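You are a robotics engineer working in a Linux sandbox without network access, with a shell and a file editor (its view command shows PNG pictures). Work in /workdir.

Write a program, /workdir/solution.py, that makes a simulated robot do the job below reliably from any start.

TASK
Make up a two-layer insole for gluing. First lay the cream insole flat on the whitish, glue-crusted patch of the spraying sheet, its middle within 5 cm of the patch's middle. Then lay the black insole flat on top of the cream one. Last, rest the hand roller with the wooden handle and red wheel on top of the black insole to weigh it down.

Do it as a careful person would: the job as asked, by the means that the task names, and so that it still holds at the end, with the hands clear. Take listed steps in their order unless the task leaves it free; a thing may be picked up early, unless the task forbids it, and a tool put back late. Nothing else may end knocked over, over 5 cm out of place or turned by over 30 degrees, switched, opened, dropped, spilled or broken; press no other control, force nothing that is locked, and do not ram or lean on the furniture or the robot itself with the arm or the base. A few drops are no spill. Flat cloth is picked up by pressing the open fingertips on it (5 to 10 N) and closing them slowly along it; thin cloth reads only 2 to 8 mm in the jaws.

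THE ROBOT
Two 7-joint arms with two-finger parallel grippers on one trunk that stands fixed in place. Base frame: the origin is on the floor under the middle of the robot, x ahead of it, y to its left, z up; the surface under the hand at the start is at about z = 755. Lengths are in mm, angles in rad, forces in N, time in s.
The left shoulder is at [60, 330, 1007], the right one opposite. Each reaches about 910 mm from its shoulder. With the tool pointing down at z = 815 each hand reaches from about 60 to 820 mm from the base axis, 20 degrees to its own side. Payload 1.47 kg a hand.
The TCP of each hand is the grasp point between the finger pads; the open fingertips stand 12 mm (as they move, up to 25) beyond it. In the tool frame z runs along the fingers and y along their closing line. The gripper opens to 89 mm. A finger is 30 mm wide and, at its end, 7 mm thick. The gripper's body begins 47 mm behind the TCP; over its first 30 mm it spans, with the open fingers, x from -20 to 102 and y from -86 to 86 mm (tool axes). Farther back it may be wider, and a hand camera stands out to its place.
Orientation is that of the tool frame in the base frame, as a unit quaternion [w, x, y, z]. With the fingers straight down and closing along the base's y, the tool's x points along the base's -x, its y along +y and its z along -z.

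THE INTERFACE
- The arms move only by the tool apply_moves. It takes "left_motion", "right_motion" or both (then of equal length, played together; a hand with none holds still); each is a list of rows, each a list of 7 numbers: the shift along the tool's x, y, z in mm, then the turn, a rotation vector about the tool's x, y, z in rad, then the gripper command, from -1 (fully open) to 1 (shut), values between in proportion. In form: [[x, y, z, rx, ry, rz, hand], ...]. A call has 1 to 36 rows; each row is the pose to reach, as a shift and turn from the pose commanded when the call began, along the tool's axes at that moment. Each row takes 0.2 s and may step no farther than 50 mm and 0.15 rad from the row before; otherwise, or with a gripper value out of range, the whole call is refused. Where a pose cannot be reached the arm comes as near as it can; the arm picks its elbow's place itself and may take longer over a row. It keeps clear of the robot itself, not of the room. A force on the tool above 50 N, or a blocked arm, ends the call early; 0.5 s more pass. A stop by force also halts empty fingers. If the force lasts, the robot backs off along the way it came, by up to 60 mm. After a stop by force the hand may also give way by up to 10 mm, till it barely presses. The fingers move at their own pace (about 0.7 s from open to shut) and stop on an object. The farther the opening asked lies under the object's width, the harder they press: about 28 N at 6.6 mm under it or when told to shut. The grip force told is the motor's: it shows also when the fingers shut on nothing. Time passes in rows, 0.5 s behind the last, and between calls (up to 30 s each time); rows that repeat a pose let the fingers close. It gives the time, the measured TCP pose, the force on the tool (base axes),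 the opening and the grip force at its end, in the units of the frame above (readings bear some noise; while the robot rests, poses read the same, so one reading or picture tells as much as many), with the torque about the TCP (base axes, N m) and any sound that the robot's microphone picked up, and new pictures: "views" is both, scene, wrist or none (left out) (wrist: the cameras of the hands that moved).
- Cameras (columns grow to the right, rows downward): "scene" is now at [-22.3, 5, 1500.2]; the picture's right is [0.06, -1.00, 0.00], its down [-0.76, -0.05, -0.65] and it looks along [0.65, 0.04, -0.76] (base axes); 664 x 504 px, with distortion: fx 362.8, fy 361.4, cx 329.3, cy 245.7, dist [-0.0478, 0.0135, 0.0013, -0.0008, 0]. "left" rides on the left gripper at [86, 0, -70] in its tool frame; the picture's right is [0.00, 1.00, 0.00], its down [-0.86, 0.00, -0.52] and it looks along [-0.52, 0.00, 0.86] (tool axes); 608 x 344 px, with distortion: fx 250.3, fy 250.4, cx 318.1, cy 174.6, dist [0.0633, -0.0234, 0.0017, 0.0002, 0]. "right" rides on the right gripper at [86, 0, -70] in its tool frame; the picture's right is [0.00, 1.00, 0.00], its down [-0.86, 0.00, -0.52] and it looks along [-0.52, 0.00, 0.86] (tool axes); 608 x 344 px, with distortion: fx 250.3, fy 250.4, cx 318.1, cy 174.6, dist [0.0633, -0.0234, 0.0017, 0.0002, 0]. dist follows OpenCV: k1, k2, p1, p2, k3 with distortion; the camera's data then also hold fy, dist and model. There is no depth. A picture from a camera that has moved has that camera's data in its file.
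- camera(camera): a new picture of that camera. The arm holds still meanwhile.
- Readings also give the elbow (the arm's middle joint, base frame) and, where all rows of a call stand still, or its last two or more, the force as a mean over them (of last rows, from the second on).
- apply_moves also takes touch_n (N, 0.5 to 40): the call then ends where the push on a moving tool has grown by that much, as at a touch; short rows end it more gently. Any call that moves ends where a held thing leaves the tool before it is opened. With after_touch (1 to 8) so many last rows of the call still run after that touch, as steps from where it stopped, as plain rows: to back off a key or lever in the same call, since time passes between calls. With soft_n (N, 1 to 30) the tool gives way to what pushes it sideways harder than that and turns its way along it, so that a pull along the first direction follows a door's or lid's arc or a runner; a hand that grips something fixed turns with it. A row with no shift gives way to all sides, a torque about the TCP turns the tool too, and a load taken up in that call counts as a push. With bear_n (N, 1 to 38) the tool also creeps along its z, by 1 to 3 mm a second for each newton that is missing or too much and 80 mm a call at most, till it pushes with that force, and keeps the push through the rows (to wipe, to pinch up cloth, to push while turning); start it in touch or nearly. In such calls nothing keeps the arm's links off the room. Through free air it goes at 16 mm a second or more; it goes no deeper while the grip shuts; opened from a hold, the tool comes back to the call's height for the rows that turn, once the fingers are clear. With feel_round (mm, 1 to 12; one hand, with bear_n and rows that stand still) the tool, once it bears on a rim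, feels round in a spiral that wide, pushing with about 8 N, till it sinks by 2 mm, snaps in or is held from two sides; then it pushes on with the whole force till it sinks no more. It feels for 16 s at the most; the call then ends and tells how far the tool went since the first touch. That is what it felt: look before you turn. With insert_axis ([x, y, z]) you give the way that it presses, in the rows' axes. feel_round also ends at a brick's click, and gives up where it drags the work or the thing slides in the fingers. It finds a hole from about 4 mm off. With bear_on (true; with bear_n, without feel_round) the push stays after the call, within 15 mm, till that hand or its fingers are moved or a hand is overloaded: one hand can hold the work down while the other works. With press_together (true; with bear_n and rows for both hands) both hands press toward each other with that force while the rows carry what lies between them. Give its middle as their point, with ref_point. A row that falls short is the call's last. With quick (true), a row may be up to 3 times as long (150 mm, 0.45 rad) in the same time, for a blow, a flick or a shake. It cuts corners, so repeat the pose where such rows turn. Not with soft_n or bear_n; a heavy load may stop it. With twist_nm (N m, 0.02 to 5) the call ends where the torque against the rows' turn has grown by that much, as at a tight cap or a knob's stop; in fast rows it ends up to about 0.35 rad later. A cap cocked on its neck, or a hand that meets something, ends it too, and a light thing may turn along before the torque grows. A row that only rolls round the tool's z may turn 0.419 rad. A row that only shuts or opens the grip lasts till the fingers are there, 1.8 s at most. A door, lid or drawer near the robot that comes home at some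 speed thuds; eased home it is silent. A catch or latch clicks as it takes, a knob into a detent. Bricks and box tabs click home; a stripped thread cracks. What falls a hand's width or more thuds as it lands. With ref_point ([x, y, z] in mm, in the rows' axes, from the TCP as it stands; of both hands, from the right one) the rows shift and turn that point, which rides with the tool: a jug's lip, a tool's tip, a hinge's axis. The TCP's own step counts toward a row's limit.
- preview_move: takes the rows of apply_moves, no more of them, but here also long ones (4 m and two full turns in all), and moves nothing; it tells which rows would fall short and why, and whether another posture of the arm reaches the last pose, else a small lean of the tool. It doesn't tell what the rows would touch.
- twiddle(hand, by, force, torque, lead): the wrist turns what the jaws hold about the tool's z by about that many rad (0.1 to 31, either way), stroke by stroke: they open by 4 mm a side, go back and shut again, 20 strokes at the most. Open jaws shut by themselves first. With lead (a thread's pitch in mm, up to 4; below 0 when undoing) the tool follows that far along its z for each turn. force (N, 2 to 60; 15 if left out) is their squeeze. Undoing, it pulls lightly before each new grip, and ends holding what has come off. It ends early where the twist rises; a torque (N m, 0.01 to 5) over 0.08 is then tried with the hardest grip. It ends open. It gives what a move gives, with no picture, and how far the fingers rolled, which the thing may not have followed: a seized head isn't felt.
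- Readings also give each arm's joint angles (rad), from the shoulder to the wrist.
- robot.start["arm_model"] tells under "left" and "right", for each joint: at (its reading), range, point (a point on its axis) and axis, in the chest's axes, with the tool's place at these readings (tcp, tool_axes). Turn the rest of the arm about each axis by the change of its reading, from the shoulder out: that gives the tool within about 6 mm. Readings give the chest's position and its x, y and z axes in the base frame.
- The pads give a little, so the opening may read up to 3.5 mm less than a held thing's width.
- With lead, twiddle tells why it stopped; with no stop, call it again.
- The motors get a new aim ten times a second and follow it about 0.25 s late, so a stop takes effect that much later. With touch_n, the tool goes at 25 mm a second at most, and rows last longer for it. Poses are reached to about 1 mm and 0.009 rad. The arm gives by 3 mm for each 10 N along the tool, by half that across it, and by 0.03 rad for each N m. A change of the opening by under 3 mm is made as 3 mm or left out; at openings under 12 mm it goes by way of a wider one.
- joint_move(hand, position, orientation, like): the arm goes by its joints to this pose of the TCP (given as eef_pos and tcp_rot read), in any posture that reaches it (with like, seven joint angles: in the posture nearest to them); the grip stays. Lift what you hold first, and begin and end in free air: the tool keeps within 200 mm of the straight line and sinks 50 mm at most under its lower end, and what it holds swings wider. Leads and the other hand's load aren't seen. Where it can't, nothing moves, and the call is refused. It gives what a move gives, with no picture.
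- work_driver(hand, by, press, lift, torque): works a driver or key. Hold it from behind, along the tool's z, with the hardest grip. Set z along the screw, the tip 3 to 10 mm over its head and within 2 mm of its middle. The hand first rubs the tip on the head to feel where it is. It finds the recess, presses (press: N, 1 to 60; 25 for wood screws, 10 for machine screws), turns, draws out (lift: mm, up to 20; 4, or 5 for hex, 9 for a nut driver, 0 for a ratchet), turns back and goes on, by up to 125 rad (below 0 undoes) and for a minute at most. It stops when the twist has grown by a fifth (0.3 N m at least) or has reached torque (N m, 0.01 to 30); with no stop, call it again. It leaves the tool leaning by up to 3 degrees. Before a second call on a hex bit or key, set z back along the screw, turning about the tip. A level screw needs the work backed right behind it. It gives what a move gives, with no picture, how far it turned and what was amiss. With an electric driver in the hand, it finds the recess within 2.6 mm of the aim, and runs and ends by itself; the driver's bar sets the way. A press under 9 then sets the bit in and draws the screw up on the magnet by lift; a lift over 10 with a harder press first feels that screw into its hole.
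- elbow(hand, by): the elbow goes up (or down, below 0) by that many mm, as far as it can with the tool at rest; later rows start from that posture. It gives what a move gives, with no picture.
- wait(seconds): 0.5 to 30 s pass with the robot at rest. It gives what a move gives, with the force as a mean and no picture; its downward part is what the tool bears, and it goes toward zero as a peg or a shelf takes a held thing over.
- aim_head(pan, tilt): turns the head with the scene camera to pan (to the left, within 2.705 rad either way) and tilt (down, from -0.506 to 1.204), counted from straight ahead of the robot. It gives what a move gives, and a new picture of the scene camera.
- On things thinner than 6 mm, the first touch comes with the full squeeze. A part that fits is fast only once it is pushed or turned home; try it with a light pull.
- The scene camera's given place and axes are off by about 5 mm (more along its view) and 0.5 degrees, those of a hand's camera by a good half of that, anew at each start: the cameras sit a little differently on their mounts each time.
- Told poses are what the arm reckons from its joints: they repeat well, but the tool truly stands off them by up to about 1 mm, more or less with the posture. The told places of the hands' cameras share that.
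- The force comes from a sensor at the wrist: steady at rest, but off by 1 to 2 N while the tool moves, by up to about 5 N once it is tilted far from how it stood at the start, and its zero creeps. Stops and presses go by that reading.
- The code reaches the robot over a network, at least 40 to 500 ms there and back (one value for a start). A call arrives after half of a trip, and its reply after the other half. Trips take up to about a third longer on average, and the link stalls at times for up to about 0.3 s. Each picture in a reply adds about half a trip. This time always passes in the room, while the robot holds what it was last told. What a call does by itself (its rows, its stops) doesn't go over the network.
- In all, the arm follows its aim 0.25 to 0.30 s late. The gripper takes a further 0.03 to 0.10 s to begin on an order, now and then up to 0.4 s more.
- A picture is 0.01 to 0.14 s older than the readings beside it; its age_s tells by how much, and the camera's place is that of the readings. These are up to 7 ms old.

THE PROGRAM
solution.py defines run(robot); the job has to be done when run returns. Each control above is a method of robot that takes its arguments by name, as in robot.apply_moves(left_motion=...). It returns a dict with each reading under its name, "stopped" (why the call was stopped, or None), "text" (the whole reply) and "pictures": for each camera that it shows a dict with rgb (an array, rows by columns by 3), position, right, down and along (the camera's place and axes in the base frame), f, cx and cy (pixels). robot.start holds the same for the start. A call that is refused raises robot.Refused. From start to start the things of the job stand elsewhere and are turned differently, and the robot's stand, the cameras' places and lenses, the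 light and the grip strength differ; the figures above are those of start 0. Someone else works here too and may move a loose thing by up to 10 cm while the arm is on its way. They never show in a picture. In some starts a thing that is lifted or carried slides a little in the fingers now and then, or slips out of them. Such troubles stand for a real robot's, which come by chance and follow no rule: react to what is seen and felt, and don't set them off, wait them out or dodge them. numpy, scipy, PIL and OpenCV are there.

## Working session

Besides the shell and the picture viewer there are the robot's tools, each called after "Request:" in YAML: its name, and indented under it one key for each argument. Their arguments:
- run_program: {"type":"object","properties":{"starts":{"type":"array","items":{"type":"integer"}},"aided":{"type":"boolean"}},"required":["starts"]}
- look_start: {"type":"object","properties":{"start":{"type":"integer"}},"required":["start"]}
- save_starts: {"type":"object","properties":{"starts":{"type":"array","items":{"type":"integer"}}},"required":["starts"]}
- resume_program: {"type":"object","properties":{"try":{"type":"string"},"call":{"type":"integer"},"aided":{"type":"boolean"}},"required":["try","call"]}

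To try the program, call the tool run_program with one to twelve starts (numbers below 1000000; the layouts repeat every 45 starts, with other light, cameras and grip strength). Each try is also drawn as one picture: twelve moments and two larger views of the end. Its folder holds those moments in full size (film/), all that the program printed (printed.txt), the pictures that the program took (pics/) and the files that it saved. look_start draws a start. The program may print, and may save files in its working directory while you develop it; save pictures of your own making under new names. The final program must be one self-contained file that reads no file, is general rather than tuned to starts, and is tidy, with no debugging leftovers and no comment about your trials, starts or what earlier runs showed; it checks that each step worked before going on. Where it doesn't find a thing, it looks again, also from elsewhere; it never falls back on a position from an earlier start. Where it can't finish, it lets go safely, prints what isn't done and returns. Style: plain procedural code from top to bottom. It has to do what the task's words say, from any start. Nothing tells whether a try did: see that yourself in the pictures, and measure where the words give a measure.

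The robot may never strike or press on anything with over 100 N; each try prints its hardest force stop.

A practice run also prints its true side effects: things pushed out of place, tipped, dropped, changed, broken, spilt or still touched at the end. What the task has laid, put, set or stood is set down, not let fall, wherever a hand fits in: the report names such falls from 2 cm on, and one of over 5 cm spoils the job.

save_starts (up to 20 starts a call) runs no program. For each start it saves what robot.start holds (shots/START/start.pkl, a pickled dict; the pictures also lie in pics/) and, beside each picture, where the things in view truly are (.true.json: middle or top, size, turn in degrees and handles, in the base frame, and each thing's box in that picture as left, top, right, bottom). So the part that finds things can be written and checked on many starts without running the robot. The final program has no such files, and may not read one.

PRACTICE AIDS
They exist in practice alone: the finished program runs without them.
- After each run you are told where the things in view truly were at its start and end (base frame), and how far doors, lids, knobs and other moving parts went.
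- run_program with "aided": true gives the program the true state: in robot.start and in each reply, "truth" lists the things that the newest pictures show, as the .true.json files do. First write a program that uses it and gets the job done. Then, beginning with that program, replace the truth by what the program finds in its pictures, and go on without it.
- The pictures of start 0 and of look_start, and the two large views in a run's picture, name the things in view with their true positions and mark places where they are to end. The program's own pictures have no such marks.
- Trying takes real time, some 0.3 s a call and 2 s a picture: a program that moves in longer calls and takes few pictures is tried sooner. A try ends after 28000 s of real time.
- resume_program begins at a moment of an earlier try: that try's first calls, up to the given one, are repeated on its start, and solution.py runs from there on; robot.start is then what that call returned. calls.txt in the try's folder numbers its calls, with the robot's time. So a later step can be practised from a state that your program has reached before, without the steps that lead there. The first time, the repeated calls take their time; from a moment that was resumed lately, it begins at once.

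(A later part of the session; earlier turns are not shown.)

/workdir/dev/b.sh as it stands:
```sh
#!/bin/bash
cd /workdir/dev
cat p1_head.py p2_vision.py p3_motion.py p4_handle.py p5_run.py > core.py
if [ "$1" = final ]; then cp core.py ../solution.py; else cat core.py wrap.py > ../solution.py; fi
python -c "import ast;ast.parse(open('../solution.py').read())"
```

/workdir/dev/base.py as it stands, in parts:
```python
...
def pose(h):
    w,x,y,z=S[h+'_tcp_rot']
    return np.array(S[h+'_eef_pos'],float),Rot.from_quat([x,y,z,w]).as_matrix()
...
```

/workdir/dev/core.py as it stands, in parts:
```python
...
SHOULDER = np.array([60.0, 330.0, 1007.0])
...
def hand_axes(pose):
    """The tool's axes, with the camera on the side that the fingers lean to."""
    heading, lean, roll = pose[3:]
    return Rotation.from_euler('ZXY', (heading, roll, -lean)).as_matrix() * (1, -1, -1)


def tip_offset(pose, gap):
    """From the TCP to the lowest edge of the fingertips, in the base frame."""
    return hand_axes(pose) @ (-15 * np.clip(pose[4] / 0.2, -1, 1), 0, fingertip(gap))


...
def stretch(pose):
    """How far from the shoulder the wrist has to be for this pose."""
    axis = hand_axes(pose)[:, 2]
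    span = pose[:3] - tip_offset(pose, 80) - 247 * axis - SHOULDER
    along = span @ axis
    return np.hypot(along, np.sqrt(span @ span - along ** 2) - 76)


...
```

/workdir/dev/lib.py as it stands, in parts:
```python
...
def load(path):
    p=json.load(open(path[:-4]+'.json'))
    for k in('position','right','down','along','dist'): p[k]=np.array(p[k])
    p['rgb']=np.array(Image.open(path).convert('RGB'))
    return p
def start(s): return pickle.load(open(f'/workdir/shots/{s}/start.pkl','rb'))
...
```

View /workdir/dev/m.png

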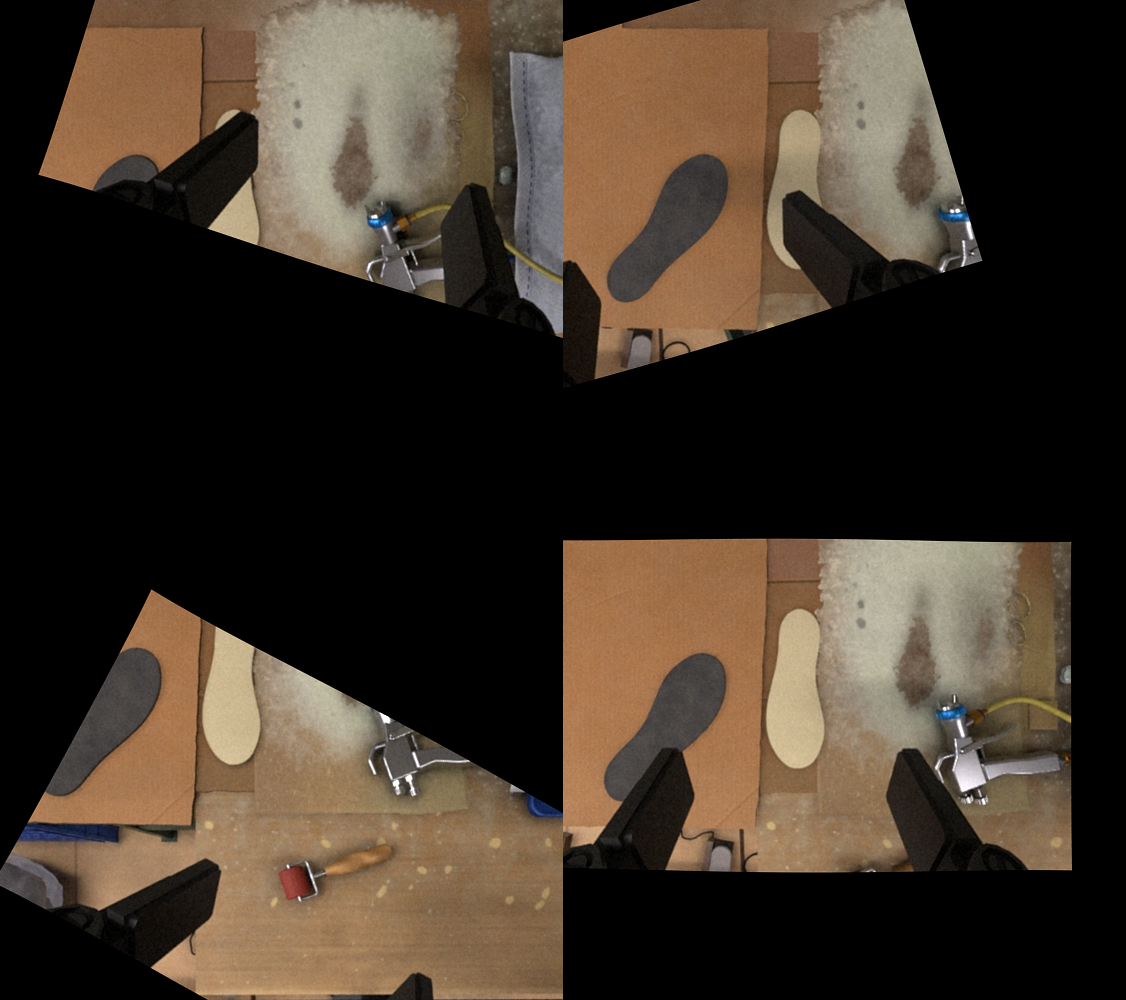

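```bash
cd /workdir/dev; python - <<'E'
import json,numpy as np
from h import *
def alls(s):
    T={}
    for c in ['scene','left','right']:
        for t in json.load(open(f'/workdir/shots/{s}/pics/000_{c}.true.json'))['things']: T.setdefault(t['name'],t)
    return T
S=set()
for s in range(35):
    T=alls(s); p=np.array(T['spraying sheet'].get('centre',T['spraying sheet'].get('top'))[:2])
    t=T.get('glue spray gun')
    if t: S.add((*(np.array(t['centre'][:2])-p).round().tolist(),t['yaw']))
print(S)
E
python - <<'E'
import sys; sys.path.insert(0,'/workdir/dev')
import os; os.chdir('/workdir/dev'); os.system('./b.sh')
from core import *
# planar j6 model
def j6(pose):
    axis=hand_axes(pose)[:,2]
    P=pose[:3]-tip_offset(pose,60)-247*axis-SHOULDER   # point on tool axis level with the j6 axis
    r,z=np.hypot(*P[:2]),P[2]; lean=pose[4]
    r-=76*np.cos(lean); z-=76*np.sin(lean)
    d=np.hypot(r,z); a,b=np.hypot(293,52.5),np.hypot(342.5,77.5)
    B=np.arccos(np.clip((b*b+d*d-a*a)/(2*b*d),-1,1))
    fore=np.arctan2(z,r)-B-np.arctan2(77.5,342.5)  # forearm axis elevation
    return fore+np.pi/2-lean
for lean in (0,0.2,0.35,0.5,0.62,0.74,0.85):
    print(lean,[ (r,round(float(j6(np.array([60+r,330,775,0,lean,0]))),2)) for r in range(300,850,60)])
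E
```

```text
{(-167.0, -113.0, 21.0), (-167.0, -112.0, 21.0)}
0 [(300, 0.51), (360, 0.52), (420, 0.57), (480, 0.64), (540, 0.73), (600, 0.85), (660, 1.0), (720, 1.3), (780, 1.4), (840, 1.4)]
0.2 [(300, 0.24), (360, 0.24), (420, 0.28), (480, 0.35), (540, 0.43), (600, 0.54), (660, 0.67), (720, 0.85), (780, 1.18), (840, 1.17)]
0.35 [(300, -0.0), (360, -0.01), (420, 0.03), (480, 0.09), (540, 0.18), (600, 0.28), (660, 0.39), (720, 0.54), (780, 0.78), (840, 1.0)]
0.5 [(300, -0.32), (360, -0.31), (420, -0.25), (480, -0.18), (540, -0.09), (600, 0.01), (660, 0.13), (720, 0.26), (780, 0.44), (840, 0.81)]
0.62 [(300, -0.66), (360, -0.58), (420, -0.5), (480, -0.41), (540, -0.31), (600, -0.2), (660, -0.09), (720, 0.04), (780, 0.21), (840, 0.47)]
0.74 [(300, -1.09), (360, -0.9), (420, -0.77), (480, -0.65), (540, -0.54), (600, -0.42), (660, -0.3), (720, -0.17), (780, -0.01), (840, 0.21)]
0.85 [(300, -1.49), (360, -1.21), (420, -1.03), (480, -0.88), (540, -0.75), (600, -0.62), (660, -0.49), (720, -0.36), (780, -0.2), (840, -0.0)]
```

```bash
cd /workdir/dev; cat > fk.py <<'E'
import pickle,numpy as np
from scipy.spatial.transform import Rotation as Ro
from scipy.optimize import least_squares
M=pickle.load(open('/workdir/shots/0/start.pkl','rb'))['arm_model']['left']
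def fk(q):
    p=np.array(M['tcp']);R=np.array(M['tool_axes']).T
    for i in range(6,-1,-1):
        r=Ro.from_rotvec(np.array(M['axis'][i])*(q[i]-M['at'][i])).as_matrix(); c=np.array(M['point'][i])
        p=c+r@(p-c);R=r@R
    return p+(0,0,1007),R
E
python - <<'E'
from fk import *
from core import *
for lean in (0,0.2,0.35,0.5,0.62,0.74,0.85):
    o=[]
    for r in range(300,850,60):
        pose=np.array([60+r,330,775,0,lean,0]); tcp=pose[:3]-tip_offset(pose,60); A=hand_axes(pose)
        def res(x):
            p,R=fk([0,x[0],0,x[1],0,x[2],0]); return np.r_[p-tcp,200*(R[:,2]-A[:,2])]
        s=least_squares(res,[0.5,2,0.5]); o.append(f'{r}:{s.x[2]:.2f}' + ('' if s.cost<20 else '!')+f'({s.x[1]:.1f})')
    print(lean,*o)
E
```

```text
0 300:0.51(2.8) 360:0.52(2.6) 420:0.57(2.4) 480:0.64(2.2) 540:0.73(1.9) 600:0.85(1.7) 660:1.00(1.3) 720:1.30(0.6) 780:1.25!(0.4) 840:1.08!(0.4)
0.2 300:0.24(3.0) 360:0.24(2.8) 420:0.28(2.6) 480:0.35(2.3) 540:0.43(2.1) 600:0.54(1.8) 660:0.67(1.5) 720:0.85(1.1) 780:1.12!(0.4) 840:0.95!(0.4)
0.35 300:-0.01(3.1) 360:-0.01(2.9) 420:0.03(2.7) 480:0.09(2.5) 540:0.18(2.3) 600:0.28(2.0) 660:0.39(1.7) 720:0.54(1.4) 780:0.78(0.9) 840:0.87!(0.4)
0.5 300:-0.32(3.2) 360:-0.31(3.0) 420:-0.25(2.8) 480:-0.18(2.6) 540:-0.09(2.4) 600:0.01(2.1) 660:0.13(1.9) 720:0.26(1.6) 780:0.44(1.2) 840:0.78!(0.4)
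0.62 300:-0.66(3.3) 360:-0.59(3.1) 420:-0.50(2.9) 480:-0.41(2.7) 540:-0.31(2.5) 600:-0.20(2.2) 660:-0.09(2.0) 720:0.04(1.7) 780:0.21(1.4) 840:0.47(0.8)
0.74 300:-1.09(3.3) 360:-0.90(3.1) 420:-0.77(2.9) 480:-0.65(2.7) 540:-0.54(2.5) 600:-0.42(2.3) 660:-0.30(2.1) 720:-0.17(1.8) 780:-0.01(1.5) 840:0.21(1.0)
0.85 300:0.39(3.9) 360:-1.21(3.1) 420:-1.02(2.9) 480:-0.88(2.7) 540:-0.75(2.5) 600:-0.62(2.3) 660:-0.49(2.1) 720:-0.36(1.8) 780:-0.20(1.5) 840:-0.00(1.1)
```

```bash
cd /workdir/runs; grep -E '^[A-Z]|apply' 008_start13/log.txt | sed -E 's/ F\[[^]]*\]//; s/apply //' | awk '{ if ($0 ~ /^[A-Z]/) print substr($0,1,12); else print }' | awk 'NR<=75' | cut -c1-130
```

```text
    #1 n0 t3 [489.0, 433.3, 1052.2] gap 88.8 0.2N j[-0.96, -0.168, 0.667, 1.937, 0.105, 1.339, 2.817]  
LOOK  (852.9
    #3 n16 t11 [788.2, 104.5, 1050.2] gap 88.8 0.1N j[0.15, 0.663, 0.25, 1.1, -0.215, 0.859, 0.101]  
LOOK  (728.7
    #5 n26 t22 [663.5, 517.1, 1049.2] gap 88.8 0.0N j[-0.312, 0.148, 0.01, 1.84, 0.005, 0.614, -0.007]  
LOOK  (411.0
    #7 n29 t30 [353.1, 169.8, 1050.0] gap 88.8 0.0N j[0.168, -0.99, 0.267, 2.724, 0.368, 0.869, -0.279]  
LOOK  (744.8
    #9 n19 t37 [676.9, 236.8, 1049.8] gap 88.8 0.1N j[-0.138, 0.124, 0.3, 1.876, -0.063, 0.6, 0.037]  
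LOOK  (852.9
    #11 n10 t40 [788.0, 105.3, 1050.9] gap 88.8 0.0N j[0.115, 0.67, 0.302, 1.091, -0.243, 0.871, 0.115]  
LOOK  (908.9
    #13 n7 t42 [789.2, 47.5, 1085.8] gap 88.8 0.0N j[0.169, 0.634, 0.309, 1.155, -0.283, 0.667, 0.143]  
OPEN_STEP {r
CARRY_OVER  
    #15 n16 t46 [784.2, 226.5, 846.4] gap 76.8 0.0N j[0.176, 0.747, -0.12, 1.775, -0.393, -0.257, 0.414]  
    #17 n3 t48 [782.4, 221.6, 808.2] gap 76.8 0.2N j[0.216, 0.836, -0.159, 1.749, -0.361, -0.311, 0.407]  
    #19 n3 t49 [782.8, 223.3, 790.5] gap 76.8 0.0N j[0.122, 0.88, -0.066, 1.724, -0.398, -0.339, 0.421]  
    #20 n14 t51 [781.7, 223.5, 778.0] gap 76.8 0.0N j[0.134, 0.909, -0.08, 1.717, -0.384, -0.361, 0.415] stopped in row 8 (left ha
    #21 n4 t53 [782.1, 219.7, 790.9] gap 76.8 0.1N j[0.309, 0.883, -0.25, 1.738, -0.293, -0.33, 0.374]  
    #22 n14 t55 [781.5, 220.8, 780.0] gap 76.8 0.1N j[0.351, 0.92, -0.295, 1.735, -0.253, -0.36, 0.374] stopped in row 8 (left han
    #23 n2 t56 [781.1, 220.8, 783.9] gap 76.8 0.1N j[0.351, 0.909, -0.295, 1.74, -0.255, -0.354, 0.372]  
    #24 n3 t57 [782.3, 221.4, 776.4] gap 76.8 0.1N j[0.202, 0.916, -0.147, 1.716, -0.34, -0.36, 0.394]  
    #26 n10 t61 [778.9, 224.0, 779.3] gap 52.8 12.5N j[0.204, 0.899, -0.15, 1.738, -0.342, -0.361, 0.391]  
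    #27 n3 t62 [777.7, 220.8, 795.5] gap 52.8 12.1N j[0.213, 0.855, -0.154, 1.761, -0.342, -0.342, 0.387]  
    #28 n13 t65 [823.3, 113.7, 796.4] gap 52.8 11.7N j[-0.108, 1.117, 0.436, 1.34, -0.66, -0.044, 0.098]  
    #29 n7 t67 [850.4, 38.9, 796.6] gap 52.8 11.6N j[0.082, 1.285, 0.428, 0.988, -0.59, 0.113, 0.089]  
SET_DOWN  cr
    #30 n2 t68 [851.2, 38.9, 796.1] gap 52.8 11.7N j[0.073, 1.295, 0.449, 0.977, -0.59, 0.12, 0.065]  
    #31 n15 t71 [851.3, 39.3, 781.1] gap 52.8 11.8N j[0.086, 1.33, 0.431, 0.955, -0.585, 0.096, 0.073] stopped in row 11 (left han
RELEASE  (85
    #33 n10 t75 [853.9, 37.0, 778.3] gap 77.5 0.1N j[0.091, 1.356, 0.452, 0.911, -0.581, 0.124, 0.04]  
    #34 n4 t76 [853.5, 37.4, 846.4] gap 77.5 0.1N j[0.066, 1.192, 0.459, 1.019, -0.564, 0.183, 0.07]  
LOOK  (819.7
    #35 n12 t80 [757.0, 75.2, 951.4] gap 88.3 0.1N j[0.014, 0.663, 0.447, 1.428, -0.447, 0.593, 0.264]  
OPEN_STEP {r
CARRY_OVER  
    #37 n20 t84 [748.3, 263.7, 897.9] gap 81.6 0.1N j[-0.417, 0.883, 0.74, 1.194, -0.353, 1.098, -0.932]  
    #38 n20 t89 [736.0, 468.3, 839.9] gap 81.6 0.0N j[-0.539, 1.056, 0.707, 0.965, -0.627, 1.311, -1.895]  
    #40 n3 t91 [734.5, 472.5, 799.4] gap 81.6 0.1N j[-0.56, 1.087, 0.686, 1.03, -0.644, 1.213, -1.885]  
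    #42 n3 t92 [734.2, 473.8, 784.6] gap 81.6 0.0N j[-0.48, 1.171, 0.648, 0.869, -0.644, 1.321, -1.901]  
    #43 n15 t94 [736.6, 473.3, 775.0] gap 81.6 0.6N j[-0.471, 1.194, 0.639, 0.852, -0.646, 1.311, -1.902] stopped in row 7 (left h
    #44 n4 t96 [732.5, 474.0, 784.4] gap 81.6 0.1N j[-0.63, 1.054, 0.696, 1.178, -0.648, 1.061, -1.862]  
    #45 n15 t98 [732.2, 473.5, 775.5] gap 81.6 0.0N j[-0.63, 1.072, 0.691, 1.173, -0.644, 1.051, -1.868] stopped in row 7 (left ha
    #46 n2 t99 [731.7, 473.8, 779.0] gap 81.6 0.0N j[-0.634, 1.063, 0.695, 1.178, -0.642, 1.052, -1.869]  
    #47 n3 t100 [734.4, 474.6, 772.5] gap 81.6 0.2N j[-0.545, 1.127, 0.654, 1.023, -0.646, 1.178, -1.88]  
    #49 n10 t104 [734.2, 473.3, 778.7] gap 57.1 11.3N j[-0.553, 1.112, 0.66, 1.037, -0.639, 1.176, -1.878]  
    #50 n2 t105 [733.8, 474.4, 788.5] gap 57.1 11.2N j[-0.557, 1.101, 0.667, 1.028, -0.627, 1.197, -1.89]  
    #51 n21 t110 [715.8, 486.3, 791.3] gap 57.1 11.7N j[-0.504, 0.963, 0.443, 1.18, -0.41, 1.084, -0.501]  
    #52 n2 t111 [703.8, 494.2, 791.0] gap 57.1 10.4N j[-0.538, 0.923, 0.447, 1.255, -0.408, 1.051, -0.508]  
SET_DOWN  bl
    #53 n2 t112 [703.9, 494.3, 790.7] gap 57.1 11.5N j[-0.538, 0.925, 0.447, 1.253, -0.408, 1.051, -0.508]  
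    #54 n15 t115 [703.8, 494.2, 778.7] gap 57.1 11.6N j[-0.534, 0.941, 0.438, 1.258, -0.412, 1.03, -0.506] stopped in row 9 (left 
RELEASE  (70
    #56 n10 t118 [703.3, 494.5, 774.0] gap 82.8 0.1N j[-0.532, 0.948, 0.435, 1.26, -0.414, 1.021, -0.506]  
    #57 n4 t120 [703.8, 494.3, 839.4] gap 82.8 0.0N j[-0.534, 0.859, 0.454, 1.22, -0.374, 1.145, -0.529]  
LOOK  (663.7
    #58 n19 t124 [598.6, 490.6, 951.1] gap 88.8 0.2N j[-0.777, 0.049, 0.485, 2.265, -0.072, 0.295, 0.052]  
OPEN_STEP {r
CARRY_OVER  
    #60 n18 t129 [704.3, 490.5, 846.2] gap 82.1 0.1N j[-1.236, 0.935, 1.014, 1.92, -0.021, 0.15, -1.121]  
    #62 n3 t130 [700.1, 493.1, 806.3] gap 82.1 0.0N j[-1.222, 1.023, 0.976, 1.918, -0.044, 0.093, -1.159]  
    #64 n3 t132 [700.7, 495.0, 789.7] gap 82.1 0.0N j[-1.215, 1.072, 0.969, 1.866, -0.035, 0.159, -1.157]  
    #65 n14 t134 [700.6, 493.7, 781.3] gap 82.1 0.6N j[-1.206, 1.089, 0.958, 1.862, -0.04, 0.145, -1.164] stopped in row 7 (left h
    #66 n4 t135 [699.2, 491.9, 789.5] gap 82.1 0.0N j[-1.197, 1.045, 0.944, 1.941, -0.08, -0.002, -1.194]  
    #67 n14 t137 [699.5, 492.6, 781.1] gap 82.1 0.4N j[-1.178, 1.052, 0.923, 1.929, -0.082, -0.003, -1.192] stopped in row 6 (left
    #68 n2 t138 [699.4, 491.5, 785.3] gap 82.1 0.2N j[-1.182, 1.042, 0.929, 1.934, -0.08, -0.002, -1.189]  
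    #69 n3 t140 [699.8, 493.8, 778.5] gap 82.1 0.0N j[-1.201, 1.086, 0.948, 1.901, -0.072, 0.054, -1.187]  
    #71 n10 t143 [695.9, 493.9, 782.5] gap 57.1 11.8N j[-1.22, 1.079, 0.96, 1.913, -0.072, 0.07, -1.189]  
    #72 n2 t144 [696.3, 495.3, 792.8] gap 56.9 11.1N j[-1.222, 1.045, 0.963, 1.918, -0.061, 0.084, -1.166]  
    #73 n20 t148 [774.3, 268.3, 793.6] gap 52.1 0.1N j[-0.513, 0.965, 0.688, 1.777, 0.113, -0.173, -0.86] stopped in row 15 (left 
LET_GO 
RELEASE  (77
    #74 n10 t151 [777.8, 266.8, 790.7] gap 82.8 0.0N j[-0.501, 0.977, 0.682, 1.758, 0.112, -0.169, -0.86]  
    #75 n4 t152 [778.0, 266.0, 846.0] gap 82.8 0.1N j[-0.511, 0.84, 0.688, 1.792, 0.141, -0.089, -0.808]  
```

```bash
cd /workdir/dev; python - <<'E'
from fk import *
from core import *
for lean in (0,0.2,0.35,0.5):
    o=[]
    for r in range(180,420,30):
        pose=np.array([60+r,330,755,0,lean,0]); 
        for z in (755,825):
          pose[2]=z
          tcp=pose[:3]-tip_offset(pose,60); A=hand_axes(pose)
          def res(x):
            p,R=fk([0,x[0],0,x[1],0,x[2],0]); return np.r_[p-tcp,200*(R[:,2]-A[:,2])]
          s=least_squares(res,[0.0,2.5,0.5]); o.append(f'{r}:s{stretch(pose):.0f} j2 {s.x[0]:.1f} j4 {s.x[1]:.2f}' if z==755 else f'(s{stretch(pose):.0f} {s.x[0]:.1f} {s.x[1]:.2f})')
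    print(lean,*o)
E
grep -B3 -A3 'fell short' ../runs/009_start15/calls.txt | head; head -c 1500 ../runs/009_start15/calls.txt
```

```text
0 180:s105 j2 -0.7 j4 3.26 (s132 -1.1 3.16) 210:s134 j2 -0.5 j4 3.16 (s156 -0.8 3.07) 240:s164 j2 -0.4 j4 3.05 (s183 -0.7 2.99) 270:s194 j2 -0.2 j4 2.95 (s210 -0.5 2.89) 300:s224 j2 -0.1 j4 2.85 (s238 -0.4 2.80) 330:s254 j2 -0.0 j4 2.75 (s267 -0.3 2.70) 360:s284 j2 0.0 j4 2.65 (s295 -0.2 2.60) 390:s314 j2 0.1 j4 2.54 (s324 -0.1 2.50)
0.2 180:s68 j2 -1.0 j4 3.42 (s93 -1.4 3.29) 210:s98 j2 -0.6 j4 3.29 (s117 -1.1 3.21) 240:s128 j2 -0.4 j4 3.18 (s143 -0.8 3.12) 270:s158 j2 -0.3 j4 3.08 (s170 -0.6 3.03) 300:s188 j2 -0.2 j4 2.98 (s198 -0.5 2.94) 330:s218 j2 -0.1 j4 2.88 (s227 -0.4 2.84) 360:s248 j2 0.0 j4 2.78 (s256 -0.2 2.74) 390:s278 j2 0.1 j4 2.67 (s285 -0.1 2.64)
0.35 180:s42 j2 -1.4 j4 3.54 (s55 -2.3 3.47) 210:s68 j2 -0.8 j4 3.43 (s76 -3.3 3.72) 240:s96 j2 -0.4 j4 3.30 (s102 -1.1 3.27) 270:s125 j2 -0.3 j4 3.20 (s130 -0.8 3.17) 300:s155 j2 -0.2 j4 3.10 (s159 -0.6 3.08) 330:s184 j2 -0.1 j4 3.00 (s188 -0.4 2.98) 360:s214 j2 0.0 j4 2.90 (s217 -0.3 2.88) 390:s244 j2 0.1 j4 2.79 (s247 -0.2 2.78)
0.5 180:s51 j2 -0.1 j4 3.54 (s19 3.3 3.54) 210:s59 j2 -0.6 j4 3.52 (s36 -2.5 3.54) 240:s79 j2 -0.2 j4 3.38 (s64 -2.7 3.64) 270:s104 j2 -0.1 j4 3.28 (s93 -1.0 3.31) 300:s131 j2 -0.1 j4 3.18 (s122 -0.7 3.21) 330:s159 j2 0.0 j4 3.09 (s152 -0.5 3.10) 360:s188 j2 0.1 j4 2.99 (s182 -0.3 3.00) 390:s217 j2 0.1 j4 2.89 (s211 -0.2 2.90)
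1 3.5 s apply_moves
2 7.3 s joint_move
3 11.7 s apply_moves
4 12.0 s camera
5 16.2 s apply_moves
6 16.5 s camera
7 17.8 s apply_moves
8 18.1 s camera
9 19.4 s apply_moves
10 20.4 s apply_moves
11 21.6 s apply_moves
12 21.9 s camera
13 23.3 s apply_moves
14 23.5 s camera
15 24.9 s apply_moves
16 25.1 s camera
17 26.5 s apply_moves
18 27.5 s apply_moves
19 28.7 s apply_moves
20 29.0 s camera
21 30.5 s apply_moves
22 30.8 s camera
23 32.1 s apply_moves
24 32.4 s camera
25 33.8 s apply_moves
26 35.4 s apply_moves
27 38.1 s apply_moves
28 39.4 s apply_moves
29 45.9 s apply_moves
30 46.2 s camera
31 47.9 s apply_moves
32 48.2 s camera
33 53.1 s apply_moves
34 53.4 s camera
35 59.3 s wait
36 59.5 s camera
37 63.3 s apply_moves
38 63.6 s camera
39 67.9 s apply_moves
40 74.3 s apply_moves
41 75.9 s apply_moves
42 76.2 s camera
43 77.8 s apply_moves
44 78.0 s camera
45 79.4 s apply_moves
46 79.6 s camera
47 81.0 s apply_moves
48 82.6 s apply_moves
49 85.3 s apply_moves
50 86.5 s apply_moves
51 92.7 s apply_moves
52 92.9 s camera
53 94.9 s apply_moves
54 95.1 s camera
55 99.2 s apply_moves
56 99.5 s camera
57 105.4 s wait
58 105.6 s camera
59 109.4 s apply_moves
60 109.7 s camera
61 114.2 s apply_moves
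62 120.7 s apply_moves
63 122.3 s apply_moves
64 122.6 s camera
65 124.1 s apply_moves
66 124.4 s camera
67 125.7 s apply_moves
68 126.0 s camera
69 127.4 s apply_moves
70 129.2 s apply_moves
71 131.9 s apply_moves
72 133.2 s apply_moves
73 139.7 s apply_moves
74 139.9 s camera
75 141.7 s
```

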